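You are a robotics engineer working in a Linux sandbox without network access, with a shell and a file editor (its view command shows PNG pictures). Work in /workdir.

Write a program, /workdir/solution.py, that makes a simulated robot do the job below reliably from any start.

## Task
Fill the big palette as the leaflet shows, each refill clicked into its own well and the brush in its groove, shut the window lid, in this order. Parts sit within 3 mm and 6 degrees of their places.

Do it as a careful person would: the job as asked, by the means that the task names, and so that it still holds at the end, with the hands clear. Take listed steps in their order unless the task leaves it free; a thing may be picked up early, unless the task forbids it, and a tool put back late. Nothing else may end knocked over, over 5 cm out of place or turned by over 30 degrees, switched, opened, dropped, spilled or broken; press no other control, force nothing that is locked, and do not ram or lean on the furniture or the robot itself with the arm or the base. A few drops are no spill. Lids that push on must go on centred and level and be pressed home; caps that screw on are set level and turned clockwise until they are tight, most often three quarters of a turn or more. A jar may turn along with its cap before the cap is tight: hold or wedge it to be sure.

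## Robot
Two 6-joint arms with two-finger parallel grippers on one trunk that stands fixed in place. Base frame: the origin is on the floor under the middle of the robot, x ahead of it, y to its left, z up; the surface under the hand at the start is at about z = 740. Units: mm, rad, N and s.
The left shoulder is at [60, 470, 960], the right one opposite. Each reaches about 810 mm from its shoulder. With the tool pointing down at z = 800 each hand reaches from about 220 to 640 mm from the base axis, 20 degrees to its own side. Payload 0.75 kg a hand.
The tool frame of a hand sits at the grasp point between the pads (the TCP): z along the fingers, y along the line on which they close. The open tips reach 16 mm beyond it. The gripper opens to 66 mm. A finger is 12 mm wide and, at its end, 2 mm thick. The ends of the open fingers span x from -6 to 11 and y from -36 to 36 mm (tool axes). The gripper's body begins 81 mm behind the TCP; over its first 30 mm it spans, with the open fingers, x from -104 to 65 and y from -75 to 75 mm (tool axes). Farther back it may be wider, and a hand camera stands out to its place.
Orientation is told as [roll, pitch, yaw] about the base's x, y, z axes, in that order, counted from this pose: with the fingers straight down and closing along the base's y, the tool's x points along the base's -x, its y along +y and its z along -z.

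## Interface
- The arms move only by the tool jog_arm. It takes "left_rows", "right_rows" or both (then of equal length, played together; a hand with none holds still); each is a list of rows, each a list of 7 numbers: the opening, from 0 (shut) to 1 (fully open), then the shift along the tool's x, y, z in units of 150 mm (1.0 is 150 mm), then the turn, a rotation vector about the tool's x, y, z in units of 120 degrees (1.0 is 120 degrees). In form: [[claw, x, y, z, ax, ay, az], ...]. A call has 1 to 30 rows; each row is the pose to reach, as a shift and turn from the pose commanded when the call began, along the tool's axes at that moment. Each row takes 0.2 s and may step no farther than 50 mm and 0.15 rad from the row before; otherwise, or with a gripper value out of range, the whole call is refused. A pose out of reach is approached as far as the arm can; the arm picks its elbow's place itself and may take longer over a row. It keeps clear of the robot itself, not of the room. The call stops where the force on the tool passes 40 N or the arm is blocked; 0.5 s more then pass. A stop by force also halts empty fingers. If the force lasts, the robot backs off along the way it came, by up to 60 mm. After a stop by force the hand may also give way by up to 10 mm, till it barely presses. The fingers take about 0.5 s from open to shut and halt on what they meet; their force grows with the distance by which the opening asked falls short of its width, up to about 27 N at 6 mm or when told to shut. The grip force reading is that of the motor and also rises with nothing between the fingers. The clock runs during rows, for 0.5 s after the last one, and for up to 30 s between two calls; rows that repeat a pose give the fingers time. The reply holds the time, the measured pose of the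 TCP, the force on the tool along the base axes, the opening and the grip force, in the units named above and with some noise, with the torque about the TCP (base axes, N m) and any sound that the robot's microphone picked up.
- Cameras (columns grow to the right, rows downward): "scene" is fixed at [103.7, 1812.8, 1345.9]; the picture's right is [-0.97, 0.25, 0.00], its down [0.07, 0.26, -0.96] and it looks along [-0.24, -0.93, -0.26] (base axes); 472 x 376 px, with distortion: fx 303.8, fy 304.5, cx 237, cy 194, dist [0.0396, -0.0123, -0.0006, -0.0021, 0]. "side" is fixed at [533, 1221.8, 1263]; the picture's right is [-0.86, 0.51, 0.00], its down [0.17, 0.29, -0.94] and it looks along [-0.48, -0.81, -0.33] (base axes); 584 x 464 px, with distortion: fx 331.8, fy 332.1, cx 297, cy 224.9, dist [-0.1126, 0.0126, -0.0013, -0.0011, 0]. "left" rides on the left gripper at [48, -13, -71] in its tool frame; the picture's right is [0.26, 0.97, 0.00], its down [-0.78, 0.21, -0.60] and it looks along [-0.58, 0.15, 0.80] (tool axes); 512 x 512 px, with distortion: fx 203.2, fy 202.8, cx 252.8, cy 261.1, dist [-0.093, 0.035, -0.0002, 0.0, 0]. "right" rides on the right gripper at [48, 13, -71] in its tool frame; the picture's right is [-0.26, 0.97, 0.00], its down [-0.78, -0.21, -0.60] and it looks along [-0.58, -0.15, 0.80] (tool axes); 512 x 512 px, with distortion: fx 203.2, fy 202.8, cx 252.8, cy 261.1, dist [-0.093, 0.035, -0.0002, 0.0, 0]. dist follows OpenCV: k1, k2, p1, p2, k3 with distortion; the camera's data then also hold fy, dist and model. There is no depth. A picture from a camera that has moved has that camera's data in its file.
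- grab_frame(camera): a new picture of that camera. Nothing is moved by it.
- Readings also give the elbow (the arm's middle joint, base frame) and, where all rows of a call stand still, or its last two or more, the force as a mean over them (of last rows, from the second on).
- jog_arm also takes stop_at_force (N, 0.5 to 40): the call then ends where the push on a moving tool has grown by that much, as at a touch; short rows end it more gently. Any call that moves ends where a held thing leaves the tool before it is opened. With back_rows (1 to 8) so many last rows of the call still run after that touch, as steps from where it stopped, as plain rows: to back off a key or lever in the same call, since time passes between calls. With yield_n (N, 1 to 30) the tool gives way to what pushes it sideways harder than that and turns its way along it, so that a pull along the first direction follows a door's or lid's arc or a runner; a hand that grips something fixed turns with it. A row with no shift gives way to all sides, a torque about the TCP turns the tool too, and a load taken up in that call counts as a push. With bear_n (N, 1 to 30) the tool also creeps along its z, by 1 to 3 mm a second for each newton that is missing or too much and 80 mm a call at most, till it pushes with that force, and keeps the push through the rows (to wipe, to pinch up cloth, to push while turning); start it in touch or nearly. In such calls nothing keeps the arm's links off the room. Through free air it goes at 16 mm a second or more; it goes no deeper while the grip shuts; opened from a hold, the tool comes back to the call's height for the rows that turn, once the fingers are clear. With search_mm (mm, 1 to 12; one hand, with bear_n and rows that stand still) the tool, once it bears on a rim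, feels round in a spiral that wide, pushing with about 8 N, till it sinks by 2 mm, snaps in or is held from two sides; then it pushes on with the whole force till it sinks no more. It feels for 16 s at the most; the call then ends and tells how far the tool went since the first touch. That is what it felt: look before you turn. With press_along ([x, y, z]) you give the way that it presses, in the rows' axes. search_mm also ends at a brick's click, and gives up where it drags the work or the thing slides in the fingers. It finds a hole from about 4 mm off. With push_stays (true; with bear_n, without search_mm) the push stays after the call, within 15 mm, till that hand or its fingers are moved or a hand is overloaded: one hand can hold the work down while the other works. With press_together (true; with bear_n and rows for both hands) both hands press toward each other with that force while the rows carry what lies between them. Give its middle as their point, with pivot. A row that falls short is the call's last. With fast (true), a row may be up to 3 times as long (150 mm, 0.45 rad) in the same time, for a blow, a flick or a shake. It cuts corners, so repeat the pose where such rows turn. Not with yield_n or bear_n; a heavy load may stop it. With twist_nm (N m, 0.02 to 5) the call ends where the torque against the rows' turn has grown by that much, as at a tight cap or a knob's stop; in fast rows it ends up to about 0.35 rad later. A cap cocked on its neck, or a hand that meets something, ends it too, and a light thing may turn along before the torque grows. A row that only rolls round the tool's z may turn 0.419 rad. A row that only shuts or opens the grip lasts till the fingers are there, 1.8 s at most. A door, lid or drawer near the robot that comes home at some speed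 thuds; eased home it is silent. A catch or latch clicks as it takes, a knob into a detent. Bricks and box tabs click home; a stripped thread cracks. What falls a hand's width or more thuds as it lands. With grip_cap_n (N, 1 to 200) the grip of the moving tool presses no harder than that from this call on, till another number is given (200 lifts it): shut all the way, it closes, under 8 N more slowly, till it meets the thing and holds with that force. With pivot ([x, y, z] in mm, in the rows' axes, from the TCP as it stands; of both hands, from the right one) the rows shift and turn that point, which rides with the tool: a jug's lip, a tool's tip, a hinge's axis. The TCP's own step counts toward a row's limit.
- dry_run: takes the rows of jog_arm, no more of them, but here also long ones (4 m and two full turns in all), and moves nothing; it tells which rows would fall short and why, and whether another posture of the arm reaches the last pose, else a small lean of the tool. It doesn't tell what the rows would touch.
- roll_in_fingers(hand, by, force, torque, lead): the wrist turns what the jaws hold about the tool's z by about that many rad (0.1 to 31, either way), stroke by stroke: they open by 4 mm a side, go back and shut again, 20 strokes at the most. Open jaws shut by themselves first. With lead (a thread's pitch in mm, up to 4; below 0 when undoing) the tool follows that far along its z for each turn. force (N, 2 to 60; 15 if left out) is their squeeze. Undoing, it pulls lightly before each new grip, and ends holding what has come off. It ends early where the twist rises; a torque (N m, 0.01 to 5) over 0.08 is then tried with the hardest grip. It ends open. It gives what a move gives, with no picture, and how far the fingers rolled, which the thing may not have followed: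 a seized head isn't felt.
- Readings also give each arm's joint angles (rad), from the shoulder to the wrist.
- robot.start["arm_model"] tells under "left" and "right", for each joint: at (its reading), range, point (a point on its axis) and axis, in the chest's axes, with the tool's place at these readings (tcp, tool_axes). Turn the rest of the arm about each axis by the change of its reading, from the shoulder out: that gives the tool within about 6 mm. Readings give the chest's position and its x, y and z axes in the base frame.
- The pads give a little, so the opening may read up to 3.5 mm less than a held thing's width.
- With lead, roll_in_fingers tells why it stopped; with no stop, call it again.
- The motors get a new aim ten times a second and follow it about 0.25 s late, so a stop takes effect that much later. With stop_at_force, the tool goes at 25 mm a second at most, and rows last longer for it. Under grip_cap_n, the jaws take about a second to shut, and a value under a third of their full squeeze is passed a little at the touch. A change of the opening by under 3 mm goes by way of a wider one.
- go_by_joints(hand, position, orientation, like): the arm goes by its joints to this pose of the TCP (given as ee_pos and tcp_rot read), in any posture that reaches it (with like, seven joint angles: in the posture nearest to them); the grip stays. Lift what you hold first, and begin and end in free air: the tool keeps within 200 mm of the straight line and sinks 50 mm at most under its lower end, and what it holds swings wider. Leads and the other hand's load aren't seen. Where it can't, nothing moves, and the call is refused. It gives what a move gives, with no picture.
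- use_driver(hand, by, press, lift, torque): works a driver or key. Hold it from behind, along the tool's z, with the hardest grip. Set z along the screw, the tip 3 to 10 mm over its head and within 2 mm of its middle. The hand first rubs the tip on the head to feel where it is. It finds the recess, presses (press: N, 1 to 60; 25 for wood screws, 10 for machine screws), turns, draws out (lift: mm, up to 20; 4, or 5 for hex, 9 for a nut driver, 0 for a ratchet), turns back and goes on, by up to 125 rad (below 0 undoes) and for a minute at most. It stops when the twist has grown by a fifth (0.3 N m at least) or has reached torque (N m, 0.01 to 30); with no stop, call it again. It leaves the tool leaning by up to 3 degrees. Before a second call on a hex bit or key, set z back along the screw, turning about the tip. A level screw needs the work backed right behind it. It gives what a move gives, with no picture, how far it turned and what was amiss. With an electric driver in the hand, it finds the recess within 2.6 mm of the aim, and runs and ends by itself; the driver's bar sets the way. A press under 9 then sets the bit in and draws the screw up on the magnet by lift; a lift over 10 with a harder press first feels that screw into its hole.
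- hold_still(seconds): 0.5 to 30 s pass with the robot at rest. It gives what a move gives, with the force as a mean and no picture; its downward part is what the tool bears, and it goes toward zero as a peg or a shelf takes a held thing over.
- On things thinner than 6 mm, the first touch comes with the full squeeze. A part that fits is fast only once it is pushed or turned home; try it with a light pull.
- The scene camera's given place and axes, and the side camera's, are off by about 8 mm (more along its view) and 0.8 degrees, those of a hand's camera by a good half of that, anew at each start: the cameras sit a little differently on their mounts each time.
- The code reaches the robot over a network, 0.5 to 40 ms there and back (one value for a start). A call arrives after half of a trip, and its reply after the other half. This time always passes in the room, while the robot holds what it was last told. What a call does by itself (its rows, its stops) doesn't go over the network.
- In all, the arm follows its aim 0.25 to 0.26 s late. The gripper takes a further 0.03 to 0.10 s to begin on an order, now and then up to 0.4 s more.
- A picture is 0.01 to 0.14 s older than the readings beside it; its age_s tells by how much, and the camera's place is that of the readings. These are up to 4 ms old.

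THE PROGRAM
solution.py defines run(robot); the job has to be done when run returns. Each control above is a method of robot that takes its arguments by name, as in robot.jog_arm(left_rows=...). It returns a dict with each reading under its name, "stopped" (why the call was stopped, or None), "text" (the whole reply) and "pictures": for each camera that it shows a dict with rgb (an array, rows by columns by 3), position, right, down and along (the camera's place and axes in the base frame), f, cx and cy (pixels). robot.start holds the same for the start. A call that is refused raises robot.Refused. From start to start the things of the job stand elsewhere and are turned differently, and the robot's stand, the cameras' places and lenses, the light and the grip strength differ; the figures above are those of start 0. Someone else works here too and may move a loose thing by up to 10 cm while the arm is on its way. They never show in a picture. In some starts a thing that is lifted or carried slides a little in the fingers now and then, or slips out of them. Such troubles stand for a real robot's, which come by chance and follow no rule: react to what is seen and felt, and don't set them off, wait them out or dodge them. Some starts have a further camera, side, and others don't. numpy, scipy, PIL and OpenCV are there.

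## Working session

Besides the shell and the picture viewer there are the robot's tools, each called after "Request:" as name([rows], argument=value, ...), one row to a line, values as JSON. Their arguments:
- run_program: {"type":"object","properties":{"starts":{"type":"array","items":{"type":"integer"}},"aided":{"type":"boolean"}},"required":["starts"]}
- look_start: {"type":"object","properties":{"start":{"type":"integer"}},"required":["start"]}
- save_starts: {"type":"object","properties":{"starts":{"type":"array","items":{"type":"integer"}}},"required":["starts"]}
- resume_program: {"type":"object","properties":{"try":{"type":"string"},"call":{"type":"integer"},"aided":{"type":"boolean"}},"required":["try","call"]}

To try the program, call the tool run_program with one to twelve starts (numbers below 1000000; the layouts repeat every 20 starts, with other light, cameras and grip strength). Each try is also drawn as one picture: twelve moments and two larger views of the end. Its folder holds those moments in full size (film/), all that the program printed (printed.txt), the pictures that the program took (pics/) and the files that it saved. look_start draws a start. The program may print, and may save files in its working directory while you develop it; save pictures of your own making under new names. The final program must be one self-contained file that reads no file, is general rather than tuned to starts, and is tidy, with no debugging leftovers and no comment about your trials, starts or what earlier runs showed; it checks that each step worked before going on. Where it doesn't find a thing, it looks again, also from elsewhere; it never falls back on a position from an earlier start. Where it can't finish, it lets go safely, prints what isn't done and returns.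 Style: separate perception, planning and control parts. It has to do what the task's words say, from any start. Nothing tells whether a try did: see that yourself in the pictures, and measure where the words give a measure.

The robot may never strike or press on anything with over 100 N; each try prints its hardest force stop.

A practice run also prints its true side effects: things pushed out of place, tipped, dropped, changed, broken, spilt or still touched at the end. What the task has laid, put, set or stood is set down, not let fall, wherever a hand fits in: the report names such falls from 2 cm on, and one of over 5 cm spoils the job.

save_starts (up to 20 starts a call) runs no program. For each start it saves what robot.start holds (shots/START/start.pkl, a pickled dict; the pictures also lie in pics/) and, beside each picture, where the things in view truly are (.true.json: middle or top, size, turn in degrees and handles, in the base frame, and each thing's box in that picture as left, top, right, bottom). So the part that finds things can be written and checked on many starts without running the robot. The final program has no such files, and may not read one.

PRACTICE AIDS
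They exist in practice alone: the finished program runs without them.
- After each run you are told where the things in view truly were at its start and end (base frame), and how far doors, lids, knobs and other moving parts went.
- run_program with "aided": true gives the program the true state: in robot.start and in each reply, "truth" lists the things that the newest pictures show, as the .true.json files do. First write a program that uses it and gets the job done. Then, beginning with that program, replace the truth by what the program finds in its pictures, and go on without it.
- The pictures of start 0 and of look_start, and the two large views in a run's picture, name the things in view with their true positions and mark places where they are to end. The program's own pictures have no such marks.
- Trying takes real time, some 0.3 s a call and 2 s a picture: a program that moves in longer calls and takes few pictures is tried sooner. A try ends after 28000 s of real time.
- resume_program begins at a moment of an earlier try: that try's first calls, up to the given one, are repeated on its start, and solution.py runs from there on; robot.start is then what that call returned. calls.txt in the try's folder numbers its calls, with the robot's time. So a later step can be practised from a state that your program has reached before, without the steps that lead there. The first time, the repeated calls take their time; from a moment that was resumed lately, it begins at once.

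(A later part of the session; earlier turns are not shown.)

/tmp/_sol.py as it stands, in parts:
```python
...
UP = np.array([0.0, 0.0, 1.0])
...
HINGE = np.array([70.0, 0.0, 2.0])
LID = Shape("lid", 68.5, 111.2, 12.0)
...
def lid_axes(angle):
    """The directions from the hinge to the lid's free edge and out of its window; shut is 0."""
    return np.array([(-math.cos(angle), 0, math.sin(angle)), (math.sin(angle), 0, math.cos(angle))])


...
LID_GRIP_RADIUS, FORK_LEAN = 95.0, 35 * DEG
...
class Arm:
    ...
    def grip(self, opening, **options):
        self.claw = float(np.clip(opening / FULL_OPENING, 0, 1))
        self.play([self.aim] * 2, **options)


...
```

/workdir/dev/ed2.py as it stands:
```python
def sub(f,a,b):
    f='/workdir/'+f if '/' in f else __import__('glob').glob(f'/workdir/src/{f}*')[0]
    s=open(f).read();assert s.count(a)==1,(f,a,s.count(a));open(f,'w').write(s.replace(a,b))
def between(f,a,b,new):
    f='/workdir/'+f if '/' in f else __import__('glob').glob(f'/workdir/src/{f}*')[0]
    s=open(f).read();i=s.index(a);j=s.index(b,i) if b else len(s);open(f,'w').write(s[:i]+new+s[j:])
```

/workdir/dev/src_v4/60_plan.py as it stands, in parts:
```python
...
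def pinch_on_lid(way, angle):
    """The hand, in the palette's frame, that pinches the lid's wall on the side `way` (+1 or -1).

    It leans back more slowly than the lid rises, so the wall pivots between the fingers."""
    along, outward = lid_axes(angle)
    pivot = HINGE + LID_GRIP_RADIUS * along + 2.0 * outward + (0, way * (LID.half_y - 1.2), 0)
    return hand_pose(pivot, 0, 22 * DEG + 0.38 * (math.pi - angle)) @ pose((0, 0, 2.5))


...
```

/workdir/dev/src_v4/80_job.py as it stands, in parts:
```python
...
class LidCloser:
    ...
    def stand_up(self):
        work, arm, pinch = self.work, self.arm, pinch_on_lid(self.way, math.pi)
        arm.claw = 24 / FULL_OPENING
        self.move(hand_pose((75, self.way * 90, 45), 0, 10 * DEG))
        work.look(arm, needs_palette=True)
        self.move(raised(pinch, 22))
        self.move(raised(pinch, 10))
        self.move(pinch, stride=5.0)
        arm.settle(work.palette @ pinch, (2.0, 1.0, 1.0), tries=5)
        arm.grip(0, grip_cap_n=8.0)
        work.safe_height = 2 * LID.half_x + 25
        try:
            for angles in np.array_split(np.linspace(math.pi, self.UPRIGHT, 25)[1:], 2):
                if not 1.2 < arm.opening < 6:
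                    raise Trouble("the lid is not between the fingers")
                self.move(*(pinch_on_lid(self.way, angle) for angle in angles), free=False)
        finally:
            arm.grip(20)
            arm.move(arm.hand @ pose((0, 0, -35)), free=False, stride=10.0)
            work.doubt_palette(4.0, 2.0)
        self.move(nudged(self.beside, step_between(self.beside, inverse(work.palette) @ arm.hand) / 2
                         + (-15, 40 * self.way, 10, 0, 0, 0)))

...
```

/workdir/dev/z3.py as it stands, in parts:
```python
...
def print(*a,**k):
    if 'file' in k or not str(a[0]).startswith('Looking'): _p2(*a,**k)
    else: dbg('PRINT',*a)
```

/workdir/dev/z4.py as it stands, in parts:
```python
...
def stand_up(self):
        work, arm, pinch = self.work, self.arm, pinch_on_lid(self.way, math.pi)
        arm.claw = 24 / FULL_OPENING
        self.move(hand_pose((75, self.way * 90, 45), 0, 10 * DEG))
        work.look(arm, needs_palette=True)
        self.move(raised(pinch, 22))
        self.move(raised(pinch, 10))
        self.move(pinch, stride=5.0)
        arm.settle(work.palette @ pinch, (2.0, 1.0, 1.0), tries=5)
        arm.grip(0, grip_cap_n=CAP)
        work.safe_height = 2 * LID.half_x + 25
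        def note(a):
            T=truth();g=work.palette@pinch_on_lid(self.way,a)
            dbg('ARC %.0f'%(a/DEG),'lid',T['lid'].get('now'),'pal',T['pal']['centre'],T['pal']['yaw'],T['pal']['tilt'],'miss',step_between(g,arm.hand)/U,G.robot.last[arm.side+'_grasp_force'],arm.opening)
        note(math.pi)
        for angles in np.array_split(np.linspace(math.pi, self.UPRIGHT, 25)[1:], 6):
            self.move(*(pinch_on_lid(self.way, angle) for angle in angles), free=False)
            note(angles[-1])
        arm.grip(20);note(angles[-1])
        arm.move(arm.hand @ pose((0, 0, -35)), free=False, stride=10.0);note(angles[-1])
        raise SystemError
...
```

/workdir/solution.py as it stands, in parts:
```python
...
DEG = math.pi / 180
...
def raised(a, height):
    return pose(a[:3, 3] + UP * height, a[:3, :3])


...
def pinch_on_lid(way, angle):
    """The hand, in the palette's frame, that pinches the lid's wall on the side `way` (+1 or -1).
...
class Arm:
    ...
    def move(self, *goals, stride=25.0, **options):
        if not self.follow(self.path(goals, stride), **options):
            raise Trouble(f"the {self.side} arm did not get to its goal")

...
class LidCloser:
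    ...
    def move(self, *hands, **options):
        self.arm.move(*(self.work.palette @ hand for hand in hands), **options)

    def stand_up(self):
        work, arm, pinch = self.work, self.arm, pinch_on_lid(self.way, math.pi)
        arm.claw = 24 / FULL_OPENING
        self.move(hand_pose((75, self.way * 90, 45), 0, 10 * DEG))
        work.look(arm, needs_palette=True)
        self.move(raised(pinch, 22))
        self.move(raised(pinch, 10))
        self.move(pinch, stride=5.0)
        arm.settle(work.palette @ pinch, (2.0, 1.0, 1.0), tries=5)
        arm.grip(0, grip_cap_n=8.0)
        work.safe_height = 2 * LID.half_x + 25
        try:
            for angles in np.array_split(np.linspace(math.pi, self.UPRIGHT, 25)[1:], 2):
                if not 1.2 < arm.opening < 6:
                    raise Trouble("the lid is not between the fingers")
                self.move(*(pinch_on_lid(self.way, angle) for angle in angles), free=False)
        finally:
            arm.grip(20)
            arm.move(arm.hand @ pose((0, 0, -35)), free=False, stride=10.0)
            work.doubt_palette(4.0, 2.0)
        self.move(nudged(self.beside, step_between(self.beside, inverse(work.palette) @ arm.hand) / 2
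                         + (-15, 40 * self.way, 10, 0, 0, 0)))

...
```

```bash
cd /workdir && grep -h ARC runs/027_*/dbg.txt | cut -d' ' -f3-
```

```text
ARC 180 lid 179.8 pal [307.0, -60.0, 754.0] -90.0 0 miss [-1.5  0.9  0.5 -0.1  0.5  0.2] 9.0 2.9
ARC 164 lid 167.0 pal [307.0, -60.0, 754.0] -90.0 0 miss [-1.2 -0.4 -3.6 -0.2  0.5  0.2] 9.6 2.9
ARC 148 lid 151.1 pal [307.0, -60.0, 754.0] -90.0 0 miss [-1.  -1.3 -3.8 -0.2  0.4 -0. ] 9.4 2.9
ARC 132 lid 136.9 pal [307.0, -60.0, 754.0] -90.0 0 miss [ 0.8 -2.2 -3.2 -0.4  0.1 -0.2] 9.3 2.9
ARC 116 lid 122.8 pal [307.0, -60.0, 754.0] -90.0 0 miss [ 2.3 -3.6 -3.4 -0.5  0.2 -0.4] 8.9 2.9
ARC 100 lid 107.7 pal [307.0, -60.0, 754.0] -90.0 0 miss [ 3.2 -4.1 -2.4 -0.5  0.3 -0.3] 9.2 2.9
ARC 84 lid 98.1 pal [307.0, -60.0, 754.0] -90.0 0 miss [ 4.6 -4.  -1.2 -0.3 -0.1 -1. ] 9.0 2.6
ARC 84 lid 98.1 pal [307.0, -60.0, 754.0] -90.0 0 miss [ 2.8 -1.1 -0.9 -0.4 -0.3 -0.2] 0.0 19.7
ARC 84 lid 98.1 pal [297.0, -60.0, 754.0] -94.0 0 miss [-24.7  -2.2  16.3  -0.5  -0.6  -0.5] 0.0 19.7
ARC 180 lid 180.0 pal [307.0, -60.0, 754.0] -90.0 0 miss [ 0.3  1.6  0.4  0.1  0.1 -0.1] 7.5 2.7
ARC 164 lid 166.5 pal [307.0, -60.0, 754.0] -90.0 0 miss [-0.5 -0.8 -3.8 -0.1  0.6 -0.3] 7.6 3.0
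ARC 148 lid 150.6 pal [307.0, -60.0, 754.0] -90.0 0 miss [-0.5 -1.4 -3.2 -0.1  0.5 -0. ] 7.8 3.0
ARC 132 lid 135.2 pal [307.0, -60.0, 754.0] -90.0 0 miss [ 1.1 -1.5 -2.9 -0.1  0.5 -0.2] 8.0 3.0
ARC 116 lid 120.5 pal [307.0, -60.0, 754.0] -90.0 0 miss [ 1.3 -3.  -3.  -0.3  0.1 -0.3] 8.2 3.0
ARC 100 lid 105.7 pal [307.0, -60.0, 754.0] -90.0 0 miss [ 2.6 -2.9 -1.3 -0.1  0.6 -0.3] 8.0 3.0
ARC 84 lid 94.1 pal [307.0, -60.0, 754.0] -90.0 0 miss [ 4.7 -3.4  0.8 -0.3 -0.2 -0.6] 7.6 3.0
ARC 84 lid 94.1 pal [307.0, -60.0, 754.0] -90.0 0 miss [ 4.7 -3.5  0.9 -0.3 -0.2 -0.7] 0.0 20.0
ARC 84 lid 94.1 pal [301.0, -61.0, 754.0] -93.0 0 miss [-23.6  -2.4  18.1  -0.3  -0.2  -1. ] 0.1 20.0
ARC 180 lid 180.0 pal [357.0, -60.0, 754.0] -90.0 0 miss [-0.2  1.  -0.8  0.1 -0.2  0.1] 9.0 2.8
ARC 164 lid 165.6 pal [357.0, -60.0, 754.0] -90.0 0 miss [-0.9 -0.7 -3.3  0.   0.5  0. ] 8.9 2.8
ARC 148 lid 151.6 pal [357.0, -60.0, 754.0] -90.0 0 miss [ 0.  -2.2 -5.1 -0.1  0.5 -0.4] 9.1 2.5
ARC 132 lid 136.6 pal [357.0, -60.0, 754.0] -90.0 0 miss [ 1.9 -2.4 -3.8 -0.3  0.3 -0.3] 8.8 2.5
ARC 116 lid 122.3 pal [357.0, -60.0, 754.0] -90.0 0 miss [ 2.7 -3.4 -3.1 -0.1  0.5 -0.4] 9.3 2.5
ARC 100 lid 110.7 pal [357.0, -60.0, 754.0] -90.0 0 miss [ 3.6 -3.2 -3.1 -0.1  0.2 -0.6] 9.2 3.2
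ARC 84 lid 98.2 pal [357.0, -60.0, 754.0] -90.0 0 miss [ 5.  -3.1 -0.6  0.  -0.  -0.5] 9.2 3.2
ARC 84 lid 98.1 pal [357.0, -60.0, 754.0] -90.0 0 miss [ 2.5 -0.3 -0.6 -0.1 -0.1  0.2] 0.1 19.8
ARC 84 lid 98.1 pal [345.0, -59.0, 754.0] -94.0 0 miss [-25.3  -2.9  17.1  -0.4  -0.2  -0.1] 0.2 19.8
ARC 180 lid 180.0 pal [307.0, -160.0, 754.0] -90.0 0 miss [-1.   0.1  0.3 -0.1  0.3 -0.3] 6.9 3.0
ARC 164 lid 165.7 pal [307.0, -160.0, 754.0] -90.0 0 miss [-0.4 -0.4 -2.4  0.   0.4 -0. ] 6.9 3.0
ARC 148 lid 149.7 pal [307.0, -160.0, 754.0] -90.0 0 miss [ 0.  -0.8 -2.2 -0.   0.3 -0. ] 8.1 3.0
ARC 132 lid 133.8 pal [307.0, -160.0, 754.0] -90.0 0 miss [ 0.2 -1.  -1.8 -0.2  0.5 -0.1] 6.8 3.0
ARC 116 lid 118.7 pal [307.0, -160.0, 754.0] -90.0 0 miss [ 1.  -1.5 -2.   0.1  0.3 -0.3] 7.4 3.0
ARC 100 lid 103.5 pal [307.0, -160.0, 754.0] -90.0 0 miss [ 1.6 -1.5 -0.9 -0.1  0.2 -0.3] 7.3 3.0
ARC 84 lid 90.8 pal [307.0, -160.0, 754.0] -90.0 0 miss [ 3.6 -2.2  0.5 -0.2  0.1 -0.5] 6.9 3.0
ARC 84 lid 90.8 pal [307.0, -160.0, 754.0] -90.0 0 miss [ 3.6 -2.4  0.7  0.2  0.1 -0.7] 0.0 20.0
ARC 84 lid 90.8 pal [304.0, -162.0, 754.0] -92.0 0 miss [-24.2  -4.   19.   -0.2   0.4  -1.1] 0.1 20.0
```

```bash
cd /workdir && python - <<'E'
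s=open('dev/z4.py').read()
s=s.replace("self.move(*(pinch_on_lid(self.way, angle) for angle in angles), free=False)",
"self.move(*(raised(pinch_on_lid(self.way, angle),-np.interp(angle/DEG,(95,135),(DOWN,0))) for angle in angles), free=False)")
s=s.replace("CAP=8.0","CAP=8.0;DOWN=8.0").replace("[1:], 6)","[1:], 2)")
open('dev/z4.py','w').write(s)
E
cat src/*.py dev/z0.py dev/z4.py > solution.py
```

```text
(no output)
```

Request:
run_program(starts=[105,100], aided=true)

```text
start 105: the program ran to its end; ended at 41 s after 21 calls; force stops 0; side effects: none; picture: runs/028_start105/film.png
truly, at the start (base frame, mm): pink eye brush middle [425.0, -330.0, 761.0], turned 0.0 degrees; pearl highlighter refill middle [425.0, 172.0, 759.0], turned -90.0 degrees; gold highlighter refill middle [335.0, 105.0, 759.0], turned -90.0 degrees; copper highlighter refill middle [515.0, 172.0, 759.0], turned -90.0 degrees; rose highlighter refill middle [515.0, 105.0, 759.0], turned -90.0 degrees; lilac highlighter refill middle [335.0, 172.0, 759.0], turned -90.0 degrees; bronze highlighter refill middle [425.0, 105.0, 759.0], turned -90.0 degrees; ivory eyeshadow refill middle [425.0, -272.0, 759.0], turned 90.0 degrees; peach eyeshadow refill middle [459.0, -212.0, 759.0], turned 90.0 degrees; cherry eyeshadow refill middle [493.0, -272.0, 759.0], turned 90.0 degrees; plum eyeshadow refill middle [323.0, -212.0, 759.0], turned 90.0 degrees; navy eyeshadow refill middle [357.0, -272.0, 759.0], turned 90.0 degrees; moss eyeshadow refill middle [527.0, -212.0, 759.0], turned 90.0 degrees; charcoal eyeshadow refill middle [391.0, -212.0, 759.0], turned 90.0 degrees; window lid middle [495.0, -60.0, 750.0], turned to 180.0 degrees (shut 0.0, open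 180.0); big refill palette middle [357.0, -60.0, 754.0], turned -90.0 degrees
truly, at the end (base frame, mm): pink eye brush middle [425.0, -330.0, 761.0], turned 0.0 degrees; pearl highlighter refill middle [425.0, 172.0, 759.0], turned -90.0 degrees; gold highlighter refill middle [335.0, 105.0, 759.0], turned -90.0 degrees; copper highlighter refill middle [515.0, 172.0, 759.0], turned -90.0 degrees; rose highlighter refill middle [515.0, 105.0, 759.0], turned -90.0 degrees; lilac highlighter refill middle [335.0, 172.0, 759.0], turned -90.0 degrees; bronze highlighter refill middle [425.0, 105.0, 759.0], turned -90.0 degrees; ivory eyeshadow refill middle [425.0, -272.0, 759.0], turned 90.0 degrees; peach eyeshadow refill middle [459.0, -212.0, 759.0], turned 90.0 degrees; cherry eyeshadow refill middle [493.0, -272.0, 759.0], turned 90.0 degrees; plum eyeshadow refill middle [323.0, -212.0, 759.0], turned 90.0 degrees; navy eyeshadow refill middle [357.0, -272.0, 759.0], turned 90.0 degrees; moss eyeshadow refill middle [527.0, -212.0, 759.0], turned 90.0 degrees; charcoal eyeshadow refill middle [391.0, -212.0, 759.0], turned 90.0 degrees; window lid middle [429.0, -62.0, 829.0], turned to 88.3 degrees (shut 0.0, open 180.0); big refill palette middle [356.0, -61.0, 754.0], turned -91.0 degrees
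truly, parts that move: window lid turns from 0 (shut) to 180 (open) degrees: 180 at the start, 88.3 to 180 on the way, 88.3 at the end
calls 21 sim 41.3 real 62 cpu 13 {'grab_frame': 10, 'jog_arm': 33} []

start 100: the program ran to its end; ended at 40 s after 20 calls; force stops 0; side effects: none; picture: runs/028_start100/film.png
truly, at the start (base frame, mm): pink eye brush middle [375.0, -330.0, 761.0], turned 0.0 degrees; pearl highlighter refill middle [375.0, 172.0, 759.0], turned -90.0 degrees; gold highlighter refill middle [285.0, 105.0, 759.0], turned -90.0 degrees; copper highlighter refill middle [465.0, 172.0, 759.0], turned -90.0 degrees; rose highlighter refill middle [465.0, 105.0, 759.0], turned -90.0 degrees; lilac highlighter refill middle [285.0, 172.0, 759.0], turned -90.0 degrees; bronze highlighter refill middle [375.0, 105.0, 759.0], turned -90.0 degrees; ivory eyeshadow refill middle [375.0, -272.0, 759.0], turned 90.0 degrees; peach eyeshadow refill middle [409.0, -212.0, 759.0], turned 90.0 degrees; cherry eyeshadow refill middle [443.0, -272.0, 759.0], turned 90.0 degrees; plum eyeshadow refill middle [273.0, -212.0, 759.0], turned 90.0 degrees; navy eyeshadow refill middle [307.0, -272.0, 759.0], turned 90.0 degrees; moss eyeshadow refill middle [477.0, -212.0, 759.0], turned 90.0 degrees; charcoal eyeshadow refill middle [341.0, -212.0, 759.0], turned 90.0 degrees; window lid middle [445.0, -60.0, 750.0], turned to 180.0 degrees (shut 0.0, open 180.0); big refill palette middle [307.0, -60.0, 754.0], turned -90.0 degrees
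truly, at the end (base frame, mm): pink eye brush middle [375.0, -330.0, 761.0], turned 0.0 degrees; pearl highlighter refill middle [375.0, 172.0, 759.0], turned -90.0 degrees; gold highlighter refill middle [285.0, 105.0, 759.0], turned -90.0 degrees; copper highlighter refill middle [465.0, 172.0, 759.0], turned -90.0 degrees; rose highlighter refill middle [465.0, 105.0, 759.0], turned -90.0 degrees; lilac highlighter refill middle [285.0, 172.0, 759.0], turned -90.0 degrees; bronze highlighter refill middle [375.0, 105.0, 759.0], turned -90.0 degrees; ivory eyeshadow refill middle [375.0, -272.0, 759.0], turned 90.0 degrees; peach eyeshadow refill middle [409.0, -212.0, 759.0], turned 90.0 degrees; cherry eyeshadow refill middle [443.0, -272.0, 759.0], turned 90.0 degrees; plum eyeshadow refill middle [273.0, -212.0, 759.0], turned 90.0 degrees; navy eyeshadow refill middle [307.0, -272.0, 759.0], turned 90.0 degrees; moss eyeshadow refill middle [477.0, -212.0, 759.0], turned 90.0 degrees; charcoal eyeshadow refill middle [341.0, -212.0, 759.0], turned 90.0 degrees; window lid middle [384.0, -63.0, 828.0], turned to 94.1 degrees (shut 0.0, open 180.0); big refill palette middle [303.0, -60.0, 754.0], turned -92.0 degrees
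truly, parts that move: window lid turns from 0 (shut) to 180 (open) degrees: 180 at the start, 94.1 to 180 on the way, 94.1 at the end
calls 20 sim 39.8 real 63 cpu 12 {'grab_frame': 9, 'jog_arm': 32} []
```

```bash
cd /workdir && grep -h ARC runs/028_*/dbg.txt | cut -d' ' -f3-
```

```text
ARC 180 lid 179.9 pal [307.0, -60.0, 754.0] -90.0 0 miss [-0.8  0.7  0.6 -0.2  0.4  0. ] 9.7 3.0
ARC 132 lid 137.4 pal [307.0, -60.0, 754.0] -90.0 0 miss [ 2.  -2.4 -3.3 -0.3  0.1 -0.5] 9.6 3.0
ARC 84 lid 94.1 pal [307.0, -60.0, 754.0] -90.0 0 miss [ 8.1 -2.4 -4.8  0.1 -0.8 -0.9] 8.0 3.0
ARC 84 lid 94.1 pal [307.0, -60.0, 754.0] -90.0 0 miss [ 4.1  0.7 -7.4 -0.1 -0.6 -0.2] 0.2 19.9
ARC 84 lid 94.1 pal [303.0, -60.0, 754.0] -92.0 0 miss [-23.   -0.7   8.7  -0.2  -0.9  -0.5] 0.0 19.9
ARC 180 lid 180.0 pal [357.0, -60.0, 754.0] -90.0 0 miss [-0.  -0.  -0.5  0.1  0.4  0.1] 5.5 2.8
ARC 132 lid 135.7 pal [357.0, -60.0, 754.0] -90.0 0 miss [ 3.5 -1.5 -3.7 -0.1  0.3 -0.4] 5.6 2.8
ARC 84 lid 88.3 pal [357.0, -60.0, 754.0] -90.0 0 miss [ 3.6 -0.1 -4.6  0.2 -0.6 -0. ] 5.2 2.8
ARC 84 lid 88.3 pal [357.0, -60.0, 754.0] -90.0 0 miss [ 2.5 -1.2 -7.3 -0.2 -0.4  0.3] 0.0 20.0
ARC 84 lid 88.3 pal [356.0, -61.0, 754.0] -91.0 0 miss [-24.4  -3.2  10.1  -0.4  -0.4   0.3] 0.0 20.0
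```

```bash
cd /workdir && sed -i 's/CAP=8.0;DOWN=8.0/CAP=5.0;DOWN=8.0/' dev/z4.py && cat src/*.py dev/z0.py dev/z4.py > solution.py
```

```text
(no output)
```

Request:
run_program(starts=[100,102,117,107], aided=true)

```text
start 100: the program ran to its end; ended at 38 s after 19 calls; force stops 0; side effects: none; picture: runs/029_start100/film.png
truly, at the start (base frame, mm): pink eye brush middle [375.0, -330.0, 761.0], turned 0.0 degrees; pearl highlighter refill middle [375.0, 172.0, 759.0], turned -90.0 degrees; gold highlighter refill middle [285.0, 105.0, 759.0], turned -90.0 degrees; copper highlighter refill middle [465.0, 172.0, 759.0], turned -90.0 degrees; rose highlighter refill middle [465.0, 105.0, 759.0], turned -90.0 degrees; lilac highlighter refill middle [285.0, 172.0, 759.0], turned -90.0 degrees; bronze highlighter refill middle [375.0, 105.0, 759.0], turned -90.0 degrees; ivory eyeshadow refill middle [375.0, -272.0, 759.0], turned 90.0 degrees; peach eyeshadow refill middle [409.0, -212.0, 759.0], turned 90.0 degrees; cherry eyeshadow refill middle [443.0, -272.0, 759.0], turned 90.0 degrees; plum eyeshadow refill middle [273.0, -212.0, 759.0], turned 90.0 degrees; navy eyeshadow refill middle [307.0, -272.0, 759.0], turned 90.0 degrees; moss eyeshadow refill middle [477.0, -212.0, 759.0], turned 90.0 degrees; charcoal eyeshadow refill middle [341.0, -212.0, 759.0], turned 90.0 degrees; window lid middle [445.0, -60.0, 750.0], turned to 180.0 degrees (shut 0.0, open 180.0); big refill palette middle [307.0, -60.0, 754.0], turned -90.0 degrees
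truly, at the end (base frame, mm): pink eye brush middle [375.0, -330.0, 761.0], turned 0.0 degrees; pearl highlighter refill middle [375.0, 172.0, 759.0], turned -90.0 degrees; gold highlighter refill middle [285.0, 105.0, 759.0], turned -90.0 degrees; copper highlighter refill middle [465.0, 172.0, 759.0], turned -90.0 degrees; rose highlighter refill middle [465.0, 105.0, 759.0], turned -90.0 degrees; lilac highlighter refill middle [285.0, 172.0, 759.0], turned -90.0 degrees; bronze highlighter refill middle [375.0, 105.0, 759.0], turned -90.0 degrees; ivory eyeshadow refill middle [375.0, -272.0, 759.0], turned 90.0 degrees; peach eyeshadow refill middle [409.0, -212.0, 759.0], turned 90.0 degrees; cherry eyeshadow refill middle [443.0, -272.0, 759.0], turned 90.0 degrees; plum eyeshadow refill middle [273.0, -212.0, 759.0], turned 90.0 degrees; navy eyeshadow refill middle [307.0, -272.0, 759.0], turned 90.0 degrees; moss eyeshadow refill middle [477.0, -212.0, 759.0], turned 90.0 degrees; charcoal eyeshadow refill middle [341.0, -212.0, 759.0], turned 90.0 degrees; window lid middle [381.0, -61.0, 829.0], turned to 89.5 degrees (shut 0.0, open 180.0); big refill palette middle [306.0, -60.0, 754.0], turned -90.0 degrees
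truly, parts that move: window lid turns from 0 (shut) to 180 (open) degrees: 180 at the start, 89.5 to 180 on the way, 89.5 at the end
calls 19 sim 37.8 real 59 cpu 12 {'grab_frame': 10, 'jog_arm': 30} []

start 102: the program ran to its end; ended at 40 s after 20 calls; force stops 0; side effects: none; picture: runs/029_start102/film.png
truly, at the start (base frame, mm): pink eye brush middle [375.0, -330.0, 761.0], turned 0.0 degrees; pearl highlighter refill middle [375.0, 172.0, 759.0], turned -90.0 degrees; gold highlighter refill middle [285.0, 105.0, 759.0], turned -90.0 degrees; copper highlighter refill middle [465.0, 172.0, 759.0], turned -90.0 degrees; rose highlighter refill middle [465.0, 105.0, 759.0], turned -90.0 degrees; lilac highlighter refill middle [285.0, 172.0, 759.0], turned -90.0 degrees; bronze highlighter refill middle [375.0, 105.0, 759.0], turned -90.0 degrees; ivory eyeshadow refill middle [375.0, -272.0, 759.0], turned 90.0 degrees; peach eyeshadow refill middle [409.0, -212.0, 759.0], turned 90.0 degrees; cherry eyeshadow refill middle [443.0, -272.0, 759.0], turned 90.0 degrees; plum eyeshadow refill middle [273.0, -212.0, 759.0], turned 90.0 degrees; navy eyeshadow refill middle [307.0, -272.0, 759.0], turned 90.0 degrees; moss eyeshadow refill middle [477.0, -212.0, 759.0], turned 90.0 degrees; charcoal eyeshadow refill middle [341.0, -212.0, 759.0], turned 90.0 degrees; window lid middle [445.0, -60.0, 750.0], turned to 180.0 degrees (shut 0.0, open 180.0); big refill palette middle [307.0, -60.0, 754.0], turned -90.0 degrees
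truly, at the end (base frame, mm): pink eye brush middle [375.0, -330.0, 761.0], turned 0.0 degrees; pearl highlighter refill middle [375.0, 172.0, 759.0], turned -90.0 degrees; gold highlighter refill middle [285.0, 105.0, 759.0], turned -90.0 degrees; copper highlighter refill middle [465.0, 172.0, 759.0], turned -90.0 degrees; rose highlighter refill middle [465.0, 105.0, 759.0], turned -90.0 degrees; lilac highlighter refill middle [285.0, 172.0, 759.0], turned -90.0 degrees; bronze highlighter refill middle [375.0, 105.0, 759.0], turned -90.0 degrees; ivory eyeshadow refill middle [375.0, -272.0, 759.0], turned 90.0 degrees; peach eyeshadow refill middle [409.0, -212.0, 759.0], turned 90.0 degrees; cherry eyeshadow refill middle [443.0, -272.0, 759.0], turned 90.0 degrees; plum eyeshadow refill middle [273.0, -212.0, 759.0], turned 90.0 degrees; navy eyeshadow refill middle [307.0, -272.0, 759.0], turned 90.0 degrees; moss eyeshadow refill middle [477.0, -212.0, 759.0], turned 90.0 degrees; charcoal eyeshadow refill middle [341.0, -212.0, 759.0], turned 90.0 degrees; window lid middle [380.0, -61.0, 829.0], turned to 89.0 degrees (shut 0.0, open 180.0); big refill palette middle [306.0, -61.0, 754.0], turned -91.0 degrees
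truly, parts that move: window lid turns from 0 (shut) to 180 (open) degrees: 180 at the start, 88.9 to 180 on the way, 89 at the end
calls 20 sim 39.6 real 60 cpu 12 {'grab_frame': 10, 'jog_arm': 32} []

start 117: the program ran to its end; ended at 45 s after 23 calls; force stops 0; side effects: none; picture: runs/029_start117/film.png
truly, at the start (base frame, mm): pink eye brush middle [475.0, -380.0, 761.0], turned 0.0 degrees; pearl highlighter refill middle [475.0, 122.0, 759.0], turned -90.0 degrees; gold highlighter refill middle [385.0, 55.0, 759.0], turned -90.0 degrees; copper highlighter refill middle [565.0, 122.0, 759.0], turned -90.0 degrees; rose highlighter refill middle [565.0, 55.0, 759.0], turned -90.0 degrees; lilac highlighter refill middle [385.0, 122.0, 759.0], turned -90.0 degrees; bronze highlighter refill middle [475.0, 55.0, 759.0], turned -90.0 degrees; ivory eyeshadow refill middle [475.0, -322.0, 759.0], turned 90.0 degrees; peach eyeshadow refill middle [509.0, -262.0, 759.0], turned 90.0 degrees; cherry eyeshadow refill middle [543.0, -322.0, 759.0], turned 90.0 degrees; plum eyeshadow refill middle [373.0, -262.0, 759.0], turned 90.0 degrees; navy eyeshadow refill middle [407.0, -322.0, 759.0], turned 90.0 degrees; moss eyeshadow refill middle [577.0, -262.0, 759.0], turned 90.0 degrees; charcoal eyeshadow refill middle [441.0, -262.0, 759.0], turned 90.0 degrees; window lid middle [545.0, -110.0, 750.0], turned to 180.0 degrees (shut 0.0, open 180.0); big refill palette middle [407.0, -110.0, 754.0], turned -90.0 degrees
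truly, at the end (base frame, mm): pink eye brush middle [475.0, -380.0, 761.0], turned 0.0 degrees; pearl highlighter refill middle [475.0, 122.0, 759.0], turned -90.0 degrees; gold highlighter refill middle [385.0, 55.0, 759.0], turned -90.0 degrees; copper highlighter refill middle [565.0, 122.0, 759.0], turned -90.0 degrees; rose highlighter refill middle [565.0, 55.0, 759.0], turned -90.0 degrees; lilac highlighter refill middle [385.0, 122.0, 759.0], turned -90.0 degrees; bronze highlighter refill middle [475.0, 55.0, 759.0], turned -90.0 degrees; ivory eyeshadow refill middle [475.0, -322.0, 759.0], turned 90.0 degrees; peach eyeshadow refill middle [509.0, -262.0, 759.0], turned 90.0 degrees; cherry eyeshadow refill middle [543.0, -322.0, 759.0], turned 90.0 degrees; plum eyeshadow refill middle [373.0, -262.0, 759.0], turned 90.0 degrees; navy eyeshadow refill middle [407.0, -322.0, 759.0], turned 90.0 degrees; moss eyeshadow refill middle [577.0, -262.0, 759.0], turned 90.0 degrees; charcoal eyeshadow refill middle [441.0, -262.0, 759.0], turned 90.0 degrees; window lid middle [479.0, -112.0, 829.0], turned to 87.8 degrees (shut 0.0, open 180.0); big refill palette middle [406.0, -111.0, 754.0], turned -91.0 degrees
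truly, parts that move: window lid turns from 0 (shut) to 180 (open) degrees: 180 at the start, 87.8 to 180 on the way, 87.8 at the end
calls 23 sim 45.4 real 65 cpu 12 {'grab_frame': 8, 'jog_arm': 39} []

start 107: the program ran to its end; ended at 40 s after 19 calls; force stops 0; side effects: none; picture: runs/029_start107/film.png
truly, at the start (base frame, mm): pink eye brush middle [425.0, -430.0, 761.0], turned 0.0 degrees; pearl highlighter refill middle [425.0, 72.0, 759.0], turned -90.0 degrees; gold highlighter refill middle [335.0, 5.0, 759.0], turned -90.0 degrees; copper highlighter refill middle [515.0, 72.0, 759.0], turned -90.0 degrees; rose highlighter refill middle [515.0, 5.0, 759.0], turned -90.0 degrees; lilac highlighter refill middle [335.0, 72.0, 759.0], turned -90.0 degrees; bronze highlighter refill middle [425.0, 5.0, 759.0], turned -90.0 degrees; ivory eyeshadow refill middle [425.0, -372.0, 759.0], turned 90.0 degrees; peach eyeshadow refill middle [459.0, -312.0, 759.0], turned 90.0 degrees; cherry eyeshadow refill middle [493.0, -372.0, 759.0], turned 90.0 degrees; plum eyeshadow refill middle [323.0, -312.0, 759.0], turned 90.0 degrees; navy eyeshadow refill middle [357.0, -372.0, 759.0], turned 90.0 degrees; moss eyeshadow refill middle [527.0, -312.0, 759.0], turned 90.0 degrees; charcoal eyeshadow refill middle [391.0, -312.0, 759.0], turned 90.0 degrees; window lid middle [495.0, -160.0, 750.0], turned to 180.0 degrees (shut 0.0, open 180.0); big refill palette middle [357.0, -160.0, 754.0], turned -90.0 degrees
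truly, at the end (base frame, mm): pink eye brush middle [425.0, -430.0, 761.0], turned 0.0 degrees; pearl highlighter refill middle [425.0, 72.0, 759.0], turned -90.0 degrees; gold highlighter refill middle [335.0, 5.0, 759.0], turned -90.0 degrees; copper highlighter refill middle [515.0, 72.0, 759.0], turned -90.0 degrees; rose highlighter refill middle [515.0, 5.0, 759.0], turned -90.0 degrees; lilac highlighter refill middle [335.0, 72.0, 759.0], turned -90.0 degrees; bronze highlighter refill middle [425.0, 5.0, 759.0], turned -90.0 degrees; ivory eyeshadow refill middle [425.0, -372.0, 759.0], turned 90.0 degrees; peach eyeshadow refill middle [459.0, -312.0, 759.0], turned 90.0 degrees; cherry eyeshadow refill middle [493.0, -372.0, 759.0], turned 90.0 degrees; plum eyeshadow refill middle [323.0, -312.0, 759.0], turned 90.0 degrees; navy eyeshadow refill middle [357.0, -372.0, 759.0], turned 90.0 degrees; moss eyeshadow refill middle [527.0, -312.0, 759.0], turned 90.0 degrees; charcoal eyeshadow refill middle [391.0, -312.0, 759.0], turned 90.0 degrees; window lid middle [429.0, -160.0, 829.0], turned to 88.3 degrees (shut 0.0, open 180.0); big refill palette middle [356.0, -160.0, 754.0], turned -90.0 degrees
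truly, parts that move: window lid turns from 0 (shut) to 180 (open) degrees: 180 at the start, 88.3 to 180 on the way, 88.3 at the end
calls 19 sim 40.3 real 62 cpu 13 {'grab_frame': 10, 'jog_arm': 33} []
```

```bash
cd /workdir && grep -h ARC runs/029_*/dbg.txt | cut -d' ' -f3-
```

```text
ARC 180 lid 180.0 pal [307.0, -60.0, 754.0] -90.0 0 miss [-0.5  1.2 -0.5 -0.1  0.1  0.2] 4.8 3.0
ARC 132 lid 134.5 pal [307.0, -60.0, 754.0] -90.0 0 miss [ 1.1 -0.3 -2.6 -0.2  0.2 -0.1] 5.5 3.0
ARC 84 lid 89.5 pal [307.0, -60.0, 754.0] -90.0 0 miss [ 4.5 -0.7 -5.   0.1 -0.6 -0.2] 5.4 3.0
ARC 84 lid 89.5 pal [307.0, -60.0, 754.0] -90.0 0 miss [ 2.7 -0.3 -7.1 -0.1 -0.3 -0.2] 0.0 20.0
ARC 84 lid 89.5 pal [306.0, -60.0, 754.0] -90.0 0 miss [-25.1  -1.8  10.6  -0.2  -0.6  -0.5] 0.2 20.0
ARC 180 lid 180.0 pal [307.0, -60.0, 754.0] -90.0 0 miss [-0.7  0.7 -0.1  0.2  0.1  0.1] 7.4 2.8
ARC 132 lid 134.9 pal [307.0, -60.0, 754.0] -90.0 0 miss [ 0.7 -1.  -3.1 -0.1  0.3 -0.2] 6.3 2.8
ARC 84 lid 88.9 pal [307.0, -60.0, 754.0] -90.0 0 miss [ 3.1  0.2 -5.3 -0.  -0.5  0. ] 6.2 2.8
ARC 84 lid 89.0 pal [307.0, -60.0, 754.0] -90.0 0 miss [ 3.3  0.2 -5.2 -0.1 -0.6 -0.1] 0.1 19.5
ARC 84 lid 89.0 pal [306.0, -61.0, 754.0] -91.0 0 miss [-25.3   1.5  11.7  -0.2  -0.5  -0.4] 0.0 19.5
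ARC 180 lid 180.0 pal [357.0, -160.0, 754.0] -90.0 0 miss [ 0.6  2.2  0.5  0.2 -0.2 -0. ] 26.3 2.5
ARC 132 lid 133.6 pal [357.0, -160.0, 754.0] -90.0 0 miss [ 1.2  0.1 -0.3  0.1  0.   0. ] 6.2 3.1
ARC 84 lid 88.3 pal [357.0, -160.0, 754.0] -90.0 0 miss [ 4.2  1.3 -5.1 -0.1 -0.5  0.3] 5.9 3.1
ARC 84 lid 88.3 pal [357.0, -160.0, 754.0] -90.0 0 miss [ 3.2 -0.1 -7.2 -0.3 -0.2  0.1] 0.0 19.9
ARC 84 lid 88.3 pal [356.0, -160.0, 754.0] -90.0 0 miss [-24.6  -0.2   9.   -0.2   0.   -0.4] 0.1 19.9
ARC 180 lid 180.0 pal [407.0, -110.0, 754.0] -90.0 0 miss [ 0.6  0.4 -0.7 -0.  -0.1  0. ] 6.2 3.0
ARC 132 lid 133.8 pal [407.0, -110.0, 754.0] -90.0 0 miss [ 1.3 -1.5 -1.8 -0.1  0.1 -0.1] 5.8 3.0
ARC 84 lid 87.9 pal [407.0, -110.0, 754.0] -90.0 0 miss [ 3.9 -0.2 -1.6  0.2 -0.7 -0.1] 6.4 3.0
ARC 84 lid 87.8 pal [407.0, -110.0, 754.0] -90.0 0 miss [ 2.6 -0.6 -2.8  0.1 -0.6  0. ] 0.0 20.0
ARC 84 lid 87.8 pal [406.0, -111.0, 754.0] -91.0 0 miss [-26.4  -3.4  14.9   0.1  -0.7  -0.2] 0.1 20.0
```

```bash
cd /workdir/dev && python - <<'E'
from ed2 import *
sub('60','''    It leans back more slowly than the lid rises, so the wall pivots between the fingers."""
    along, outward = lid_axes(angle)
    pivot = HINGE + LID_GRIP_RADIUS * along + 2.0 * outward + (0, way * (LID.half_y - 1.2), 0)
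''','''    It leans back more slowly than the lid rises, so the wall pivots between the fingers. Near
    upright it bears down, so that the hinge turns and the light palette does not slide."""
    along, outward = lid_axes(angle)
    pivot = HINGE + LID_GRIP_RADIUS * along + 2.0 * outward + (0, way * (LID.half_y - 1.2), 0)
    pivot -= UP * np.interp(angle / DEG, (95, 135), (8, 0))
''')
sub('80','arm.grip(0, grip_cap_n=8.0)','arm.grip(0, grip_cap_n=5.0)')
E
cd .. && cat src/*.py > /tmp/s.py && python - <<'E'
import ast,re,collections
src=open('/tmp/s.py').read();t=ast.parse(src)
defs=set()
for n in ast.walk(t):
    if isinstance(n,(ast.FunctionDef,ast.ClassDef)): defs.add(n.name)
    elif isinstance(n,ast.Name) and isinstance(n.ctx,ast.Store): defs.add(n.id)
    elif isinstance(n,ast.Attribute) and isinstance(n.ctx,ast.Store): defs.add(n.attr)
    elif isinstance(n,ast.alias): defs.add(n.asname or n.name)
    elif isinstance(n,ast.arg): defs.add(n.arg)
loads={n.id for n in ast.walk(t) if isinstance(n,ast.Name) and isinstance(n.ctx,ast.Load)}|{n.attr for n in ast.walk(t) if isinstance(n,ast.Attribute) and isinstance(n.ctx,ast.Load)}
print('unused',sorted(defs-loads))
for f in ast.walk(t):
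    if isinstance(f,ast.FunctionDef):
        st={n.id for n in ast.walk(f) if isinstance(n,ast.Name) and isinstance(n.ctx,ast.Store)}|{a.arg for a in f.args.args}
        ld={n.id for n in ast.walk(f) if isinstance(n,ast.Name) and isinstance(n.ctx,ast.Load)}
        if st-ld-{'_','self'}: print(f.name,st-ld-{'_','self'})
print(collections.Counter(min(len(l)//5*5,200) for l in src.split('\n') if len(l)>=100))
E
grep -n '.\{101,\}' src/*.py | awk -F: '{print $1":"$2}' | tr '\n' ' '
```

```text
unused ['_', '__getitem__', '__init__', '__len__', 'run']
Counter({100: 28, 105: 17, 110: 1, 115: 1})
src/20_parts.py:52 src/30_edges.py:13 src/30_edges.py:263 src/40_tracker.py:25 src/40_tracker.py:55 src/50_find.py:87 src/50_find.py:104 src/50_find.py:221 src/50_find.py:248 src/50_find.py:274 src/50_find.py:325 src/50_find.py:341 src/50_find.py:344 src/50_find.py:345 src/50_find.py:360 src/55_leaflet.py:24 src/60_plan.py:25 src/60_plan.py:45 src/60_plan.py:100 src/60_plan.py:136 src/60_plan.py:149 src/70_arm.py:39 src/70_arm.py:43 src/70_arm.py:98 src/70_arm.py:107 src/80_job.py:10 src/80_job.py:11 src/80_job.py:40 src/80_job.py:75 src/80_job.py:116 src/80_job.py:138 src/80_job.py:143 src/80_job.py:185 src/80_job.py:198 src/80_job.py:208 src/80_job.py:220 src/80_job.py:222 src/80_job.py:250 src/80_job.py:267 src/80_job.py:305 src/80_job.py:426 src/80_job.py:439 src/80_job.py:447 src/80_job.py:450 
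```

```bash
cd /workdir && cat src/*.py > /tmp/before.py && grep -n '.\{101,\}' src/*.py | cut -c5-
```

```text
20_parts.py:52:                  + [(Shape("wall", LID.half_x, 2.5, LID.height), pose((140, y, 4))) for y in (-110, 110)])
30_edges.py:13:        self.lab = (cv2.cvtColor(self.rgb / excess, cv2.COLOR_RGB2Lab) + black) * excess ** 0.75 - black
30_edges.py:263:        radial = np.outer(np.cos(angles), facing) + np.outer(np.sin(angles), np.cross(along, facing))
40_tracker.py:25:        return (self.limits[:, 0] + margin <= joints).all() and (joints <= self.limits[:, 1] - margin).all()
40_tracker.py:55:    sag under the hand's weight, the hand's seat on the wrist, and a rest that fades with distance."""
50_find.py:87:        pixels_per_mm = view.picture.focus[0] * eye[2] / ((edges.points - moved.eye) ** 2).sum(axis=1)
50_find.py:104:    """A loose part's pose. It lies as it was thought to, unless another lean fits clearly better."""
50_find.py:221:    count, labels, stats, _ = cv2.connectedComponentsWithStats(mask.astype(np.uint8), connectivity=4)
50_find.py:248:    """The part's pose, shifted along the line of sight to rest on a stand, the board or the table."""
50_find.py:274:        if not best_match(found, parts) and all(gap_between(found.place, part.place) > 12 for part in parts):
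50_find.py:325:            if fit.found > 0.7 * len(shape.outline(2.5, -REFILL_RIM)[0]) and not is_hollow(view, part):
50_find.py:341:                guess = Part(BRUSH, place @ level_pose(0, 0, 0, yaw) @ pose((BRUSH.half_x - handle / 2, 0, 6)))
50_find.py:344:                    has_ferrule = brush_colour(view, fit.place, FERRULE_FROM + np.arange(5, 18))[2] > 12
50_find.py:345:                    if fit.found > 50 and has_ferrule and has_its_colours(view, Part(BRUSH, fit.place)):
50_find.py:360:            shares.append(((shade(colours)[..., 2] > 0.2) | (colours[..., 0] > 100)).any(axis=0).mean())
55_leaflet.py:24:        left, right = (shades_at(GROOVE_MIDDLE + np.outer(np.arange(52, 64), (0, way, 0)))[:, 0].mean()
60_plan.py:25:    hand = hand_pose((max(target[0] + 33 - 0.12 * height, NEAREST_TO_TRUNK + 20), target[1], height), 0)
60_plan.py:45:    return hand_pose((BRUSH_BALANCE * (shape is BRUSH), 0, -depth), yaw, tilt) @ pose((-contact, 0, 0))
60_plan.py:100:    return list(product((90, -90), repeat=2)) + ([] if into_seat else list(product((0, 180), repeat=2)))
60_plan.py:136:        if best[0] > 2 * RELAY_COST and other.shape is part.shape and is_empty and is_on_stand(other):
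60_plan.py:149:    """The hand's pose that puts the part it holds at a goal. A slight lean is left to right itself."""
70_arm.py:39:                                            (1, 2.5, 2, 1, 1, 1), (0.3, 1, 1, 0.3, 0.3, 0.3)]) * 1e-3) ** 2
70_arm.py:43:        return np.hstack([np.eye(6), load * np.eye(6), -np.diag(headings), -load * np.diag(headings)])
70_arm.py:98:        return View(Picture(reply["pictures"][self.side], self.gain), self.mount, self.opening, self.hand)
70_arm.py:107:            count = math.ceil(max(np.linalg.norm(step[:3]) / 42, np.linalg.norm(step[3:]) / 0.135, 1))
80_job.py:10:    HOME_VIEWS = ((330, -90, 230), (400, -90, 260), (300, -200, 280), (330, 30, 280), (460, -150, 300))
80_job.py:11:    SPOTS = ((10, -200), (120, -200), (50, -80), (10, 190), (120, 190), (0, 0), (140, 20), (150, -130),
80_job.py:40:            arm.move(hand, pose((hand[:3, 3] + goal[:3, 3]) / 2 + 40 * UP, goal[:3, :3]), goal, stride=40.0)
80_job.py:75:        self.palette = arm.tracker.learn(arm.joints, self.palette, prior.carried(shift), fit.carried(shift))
80_job.py:116:        self.travel(arm, viewpoint(arm.tracker.shoulder, target, max(height, self.safe_height + 20)), 90.0)
80_job.py:138:            reading = brushes and len(refills) >= len(WELLS) and read_leaflet(self.drawings, refills)
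80_job.py:143:                brushes[0].seat = level_pose(*GROOVE_MIDDLE[:2], BRUSH.height - GROOVE.height, brush_yaw)
80_job.py:185:        if fit.found < 15 or fit.share < 0.6 or not has_its_colours(view, replace(part, place=fit.place)):
80_job.py:198:        lowest = place[2, 3] - self.part.shape.height - self.part.shape.half_x * math.sin(tilt_of(place))
80_job.py:208:        return np.linalg.norm((part.place - planned)[:3, 3]) < 8 and tilt_of(inverse(planned) @ part.place) < 10 * DEG
80_job.py:220:        """Carry the part over a place in the palette's frame; return the hand's pose for laying it."""
80_job.py:222:        for stop, stride in ((self.over(part.place), 8.0), (self.over(goal), 20.0), (raised(goal, 11), 8.0)):
80_job.py:250:            if self.work.ears.clicked_in > clicked_in or (np.abs(miss[:2]).max() < 0.7 and miss[2] < 2.2):
80_job.py:267:        arm.move(self.over(arm.hand @ self.held) @ to_hand, self.over(self.origin) @ to_hand, stride=20.0)
80_job.py:305:        """Press on a refill with the shut fingertips, till it clicks. The hand keeps its attitude."""
80_job.py:426:        self.move(nudged(self.beside, step_between(self.beside, inverse(work.palette) @ arm.hand) / 2
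80_job.py:439:        self.move(fork_on_lid(way, self.UPRIGHT, 12, -10), fork_on_lid(way, self.UPRIGHT, 12), stride=8.0)
80_job.py:447:            self.move(*(fork_on_lid(way, angle * DEG, opening) for angle in np.linspace(first, last, 7)),
80_job.py:450:        self.move(*(pose((0, way * out, -min(out / 2, 4))) @ low for out in range(2, 18, 2)), free=False)
```

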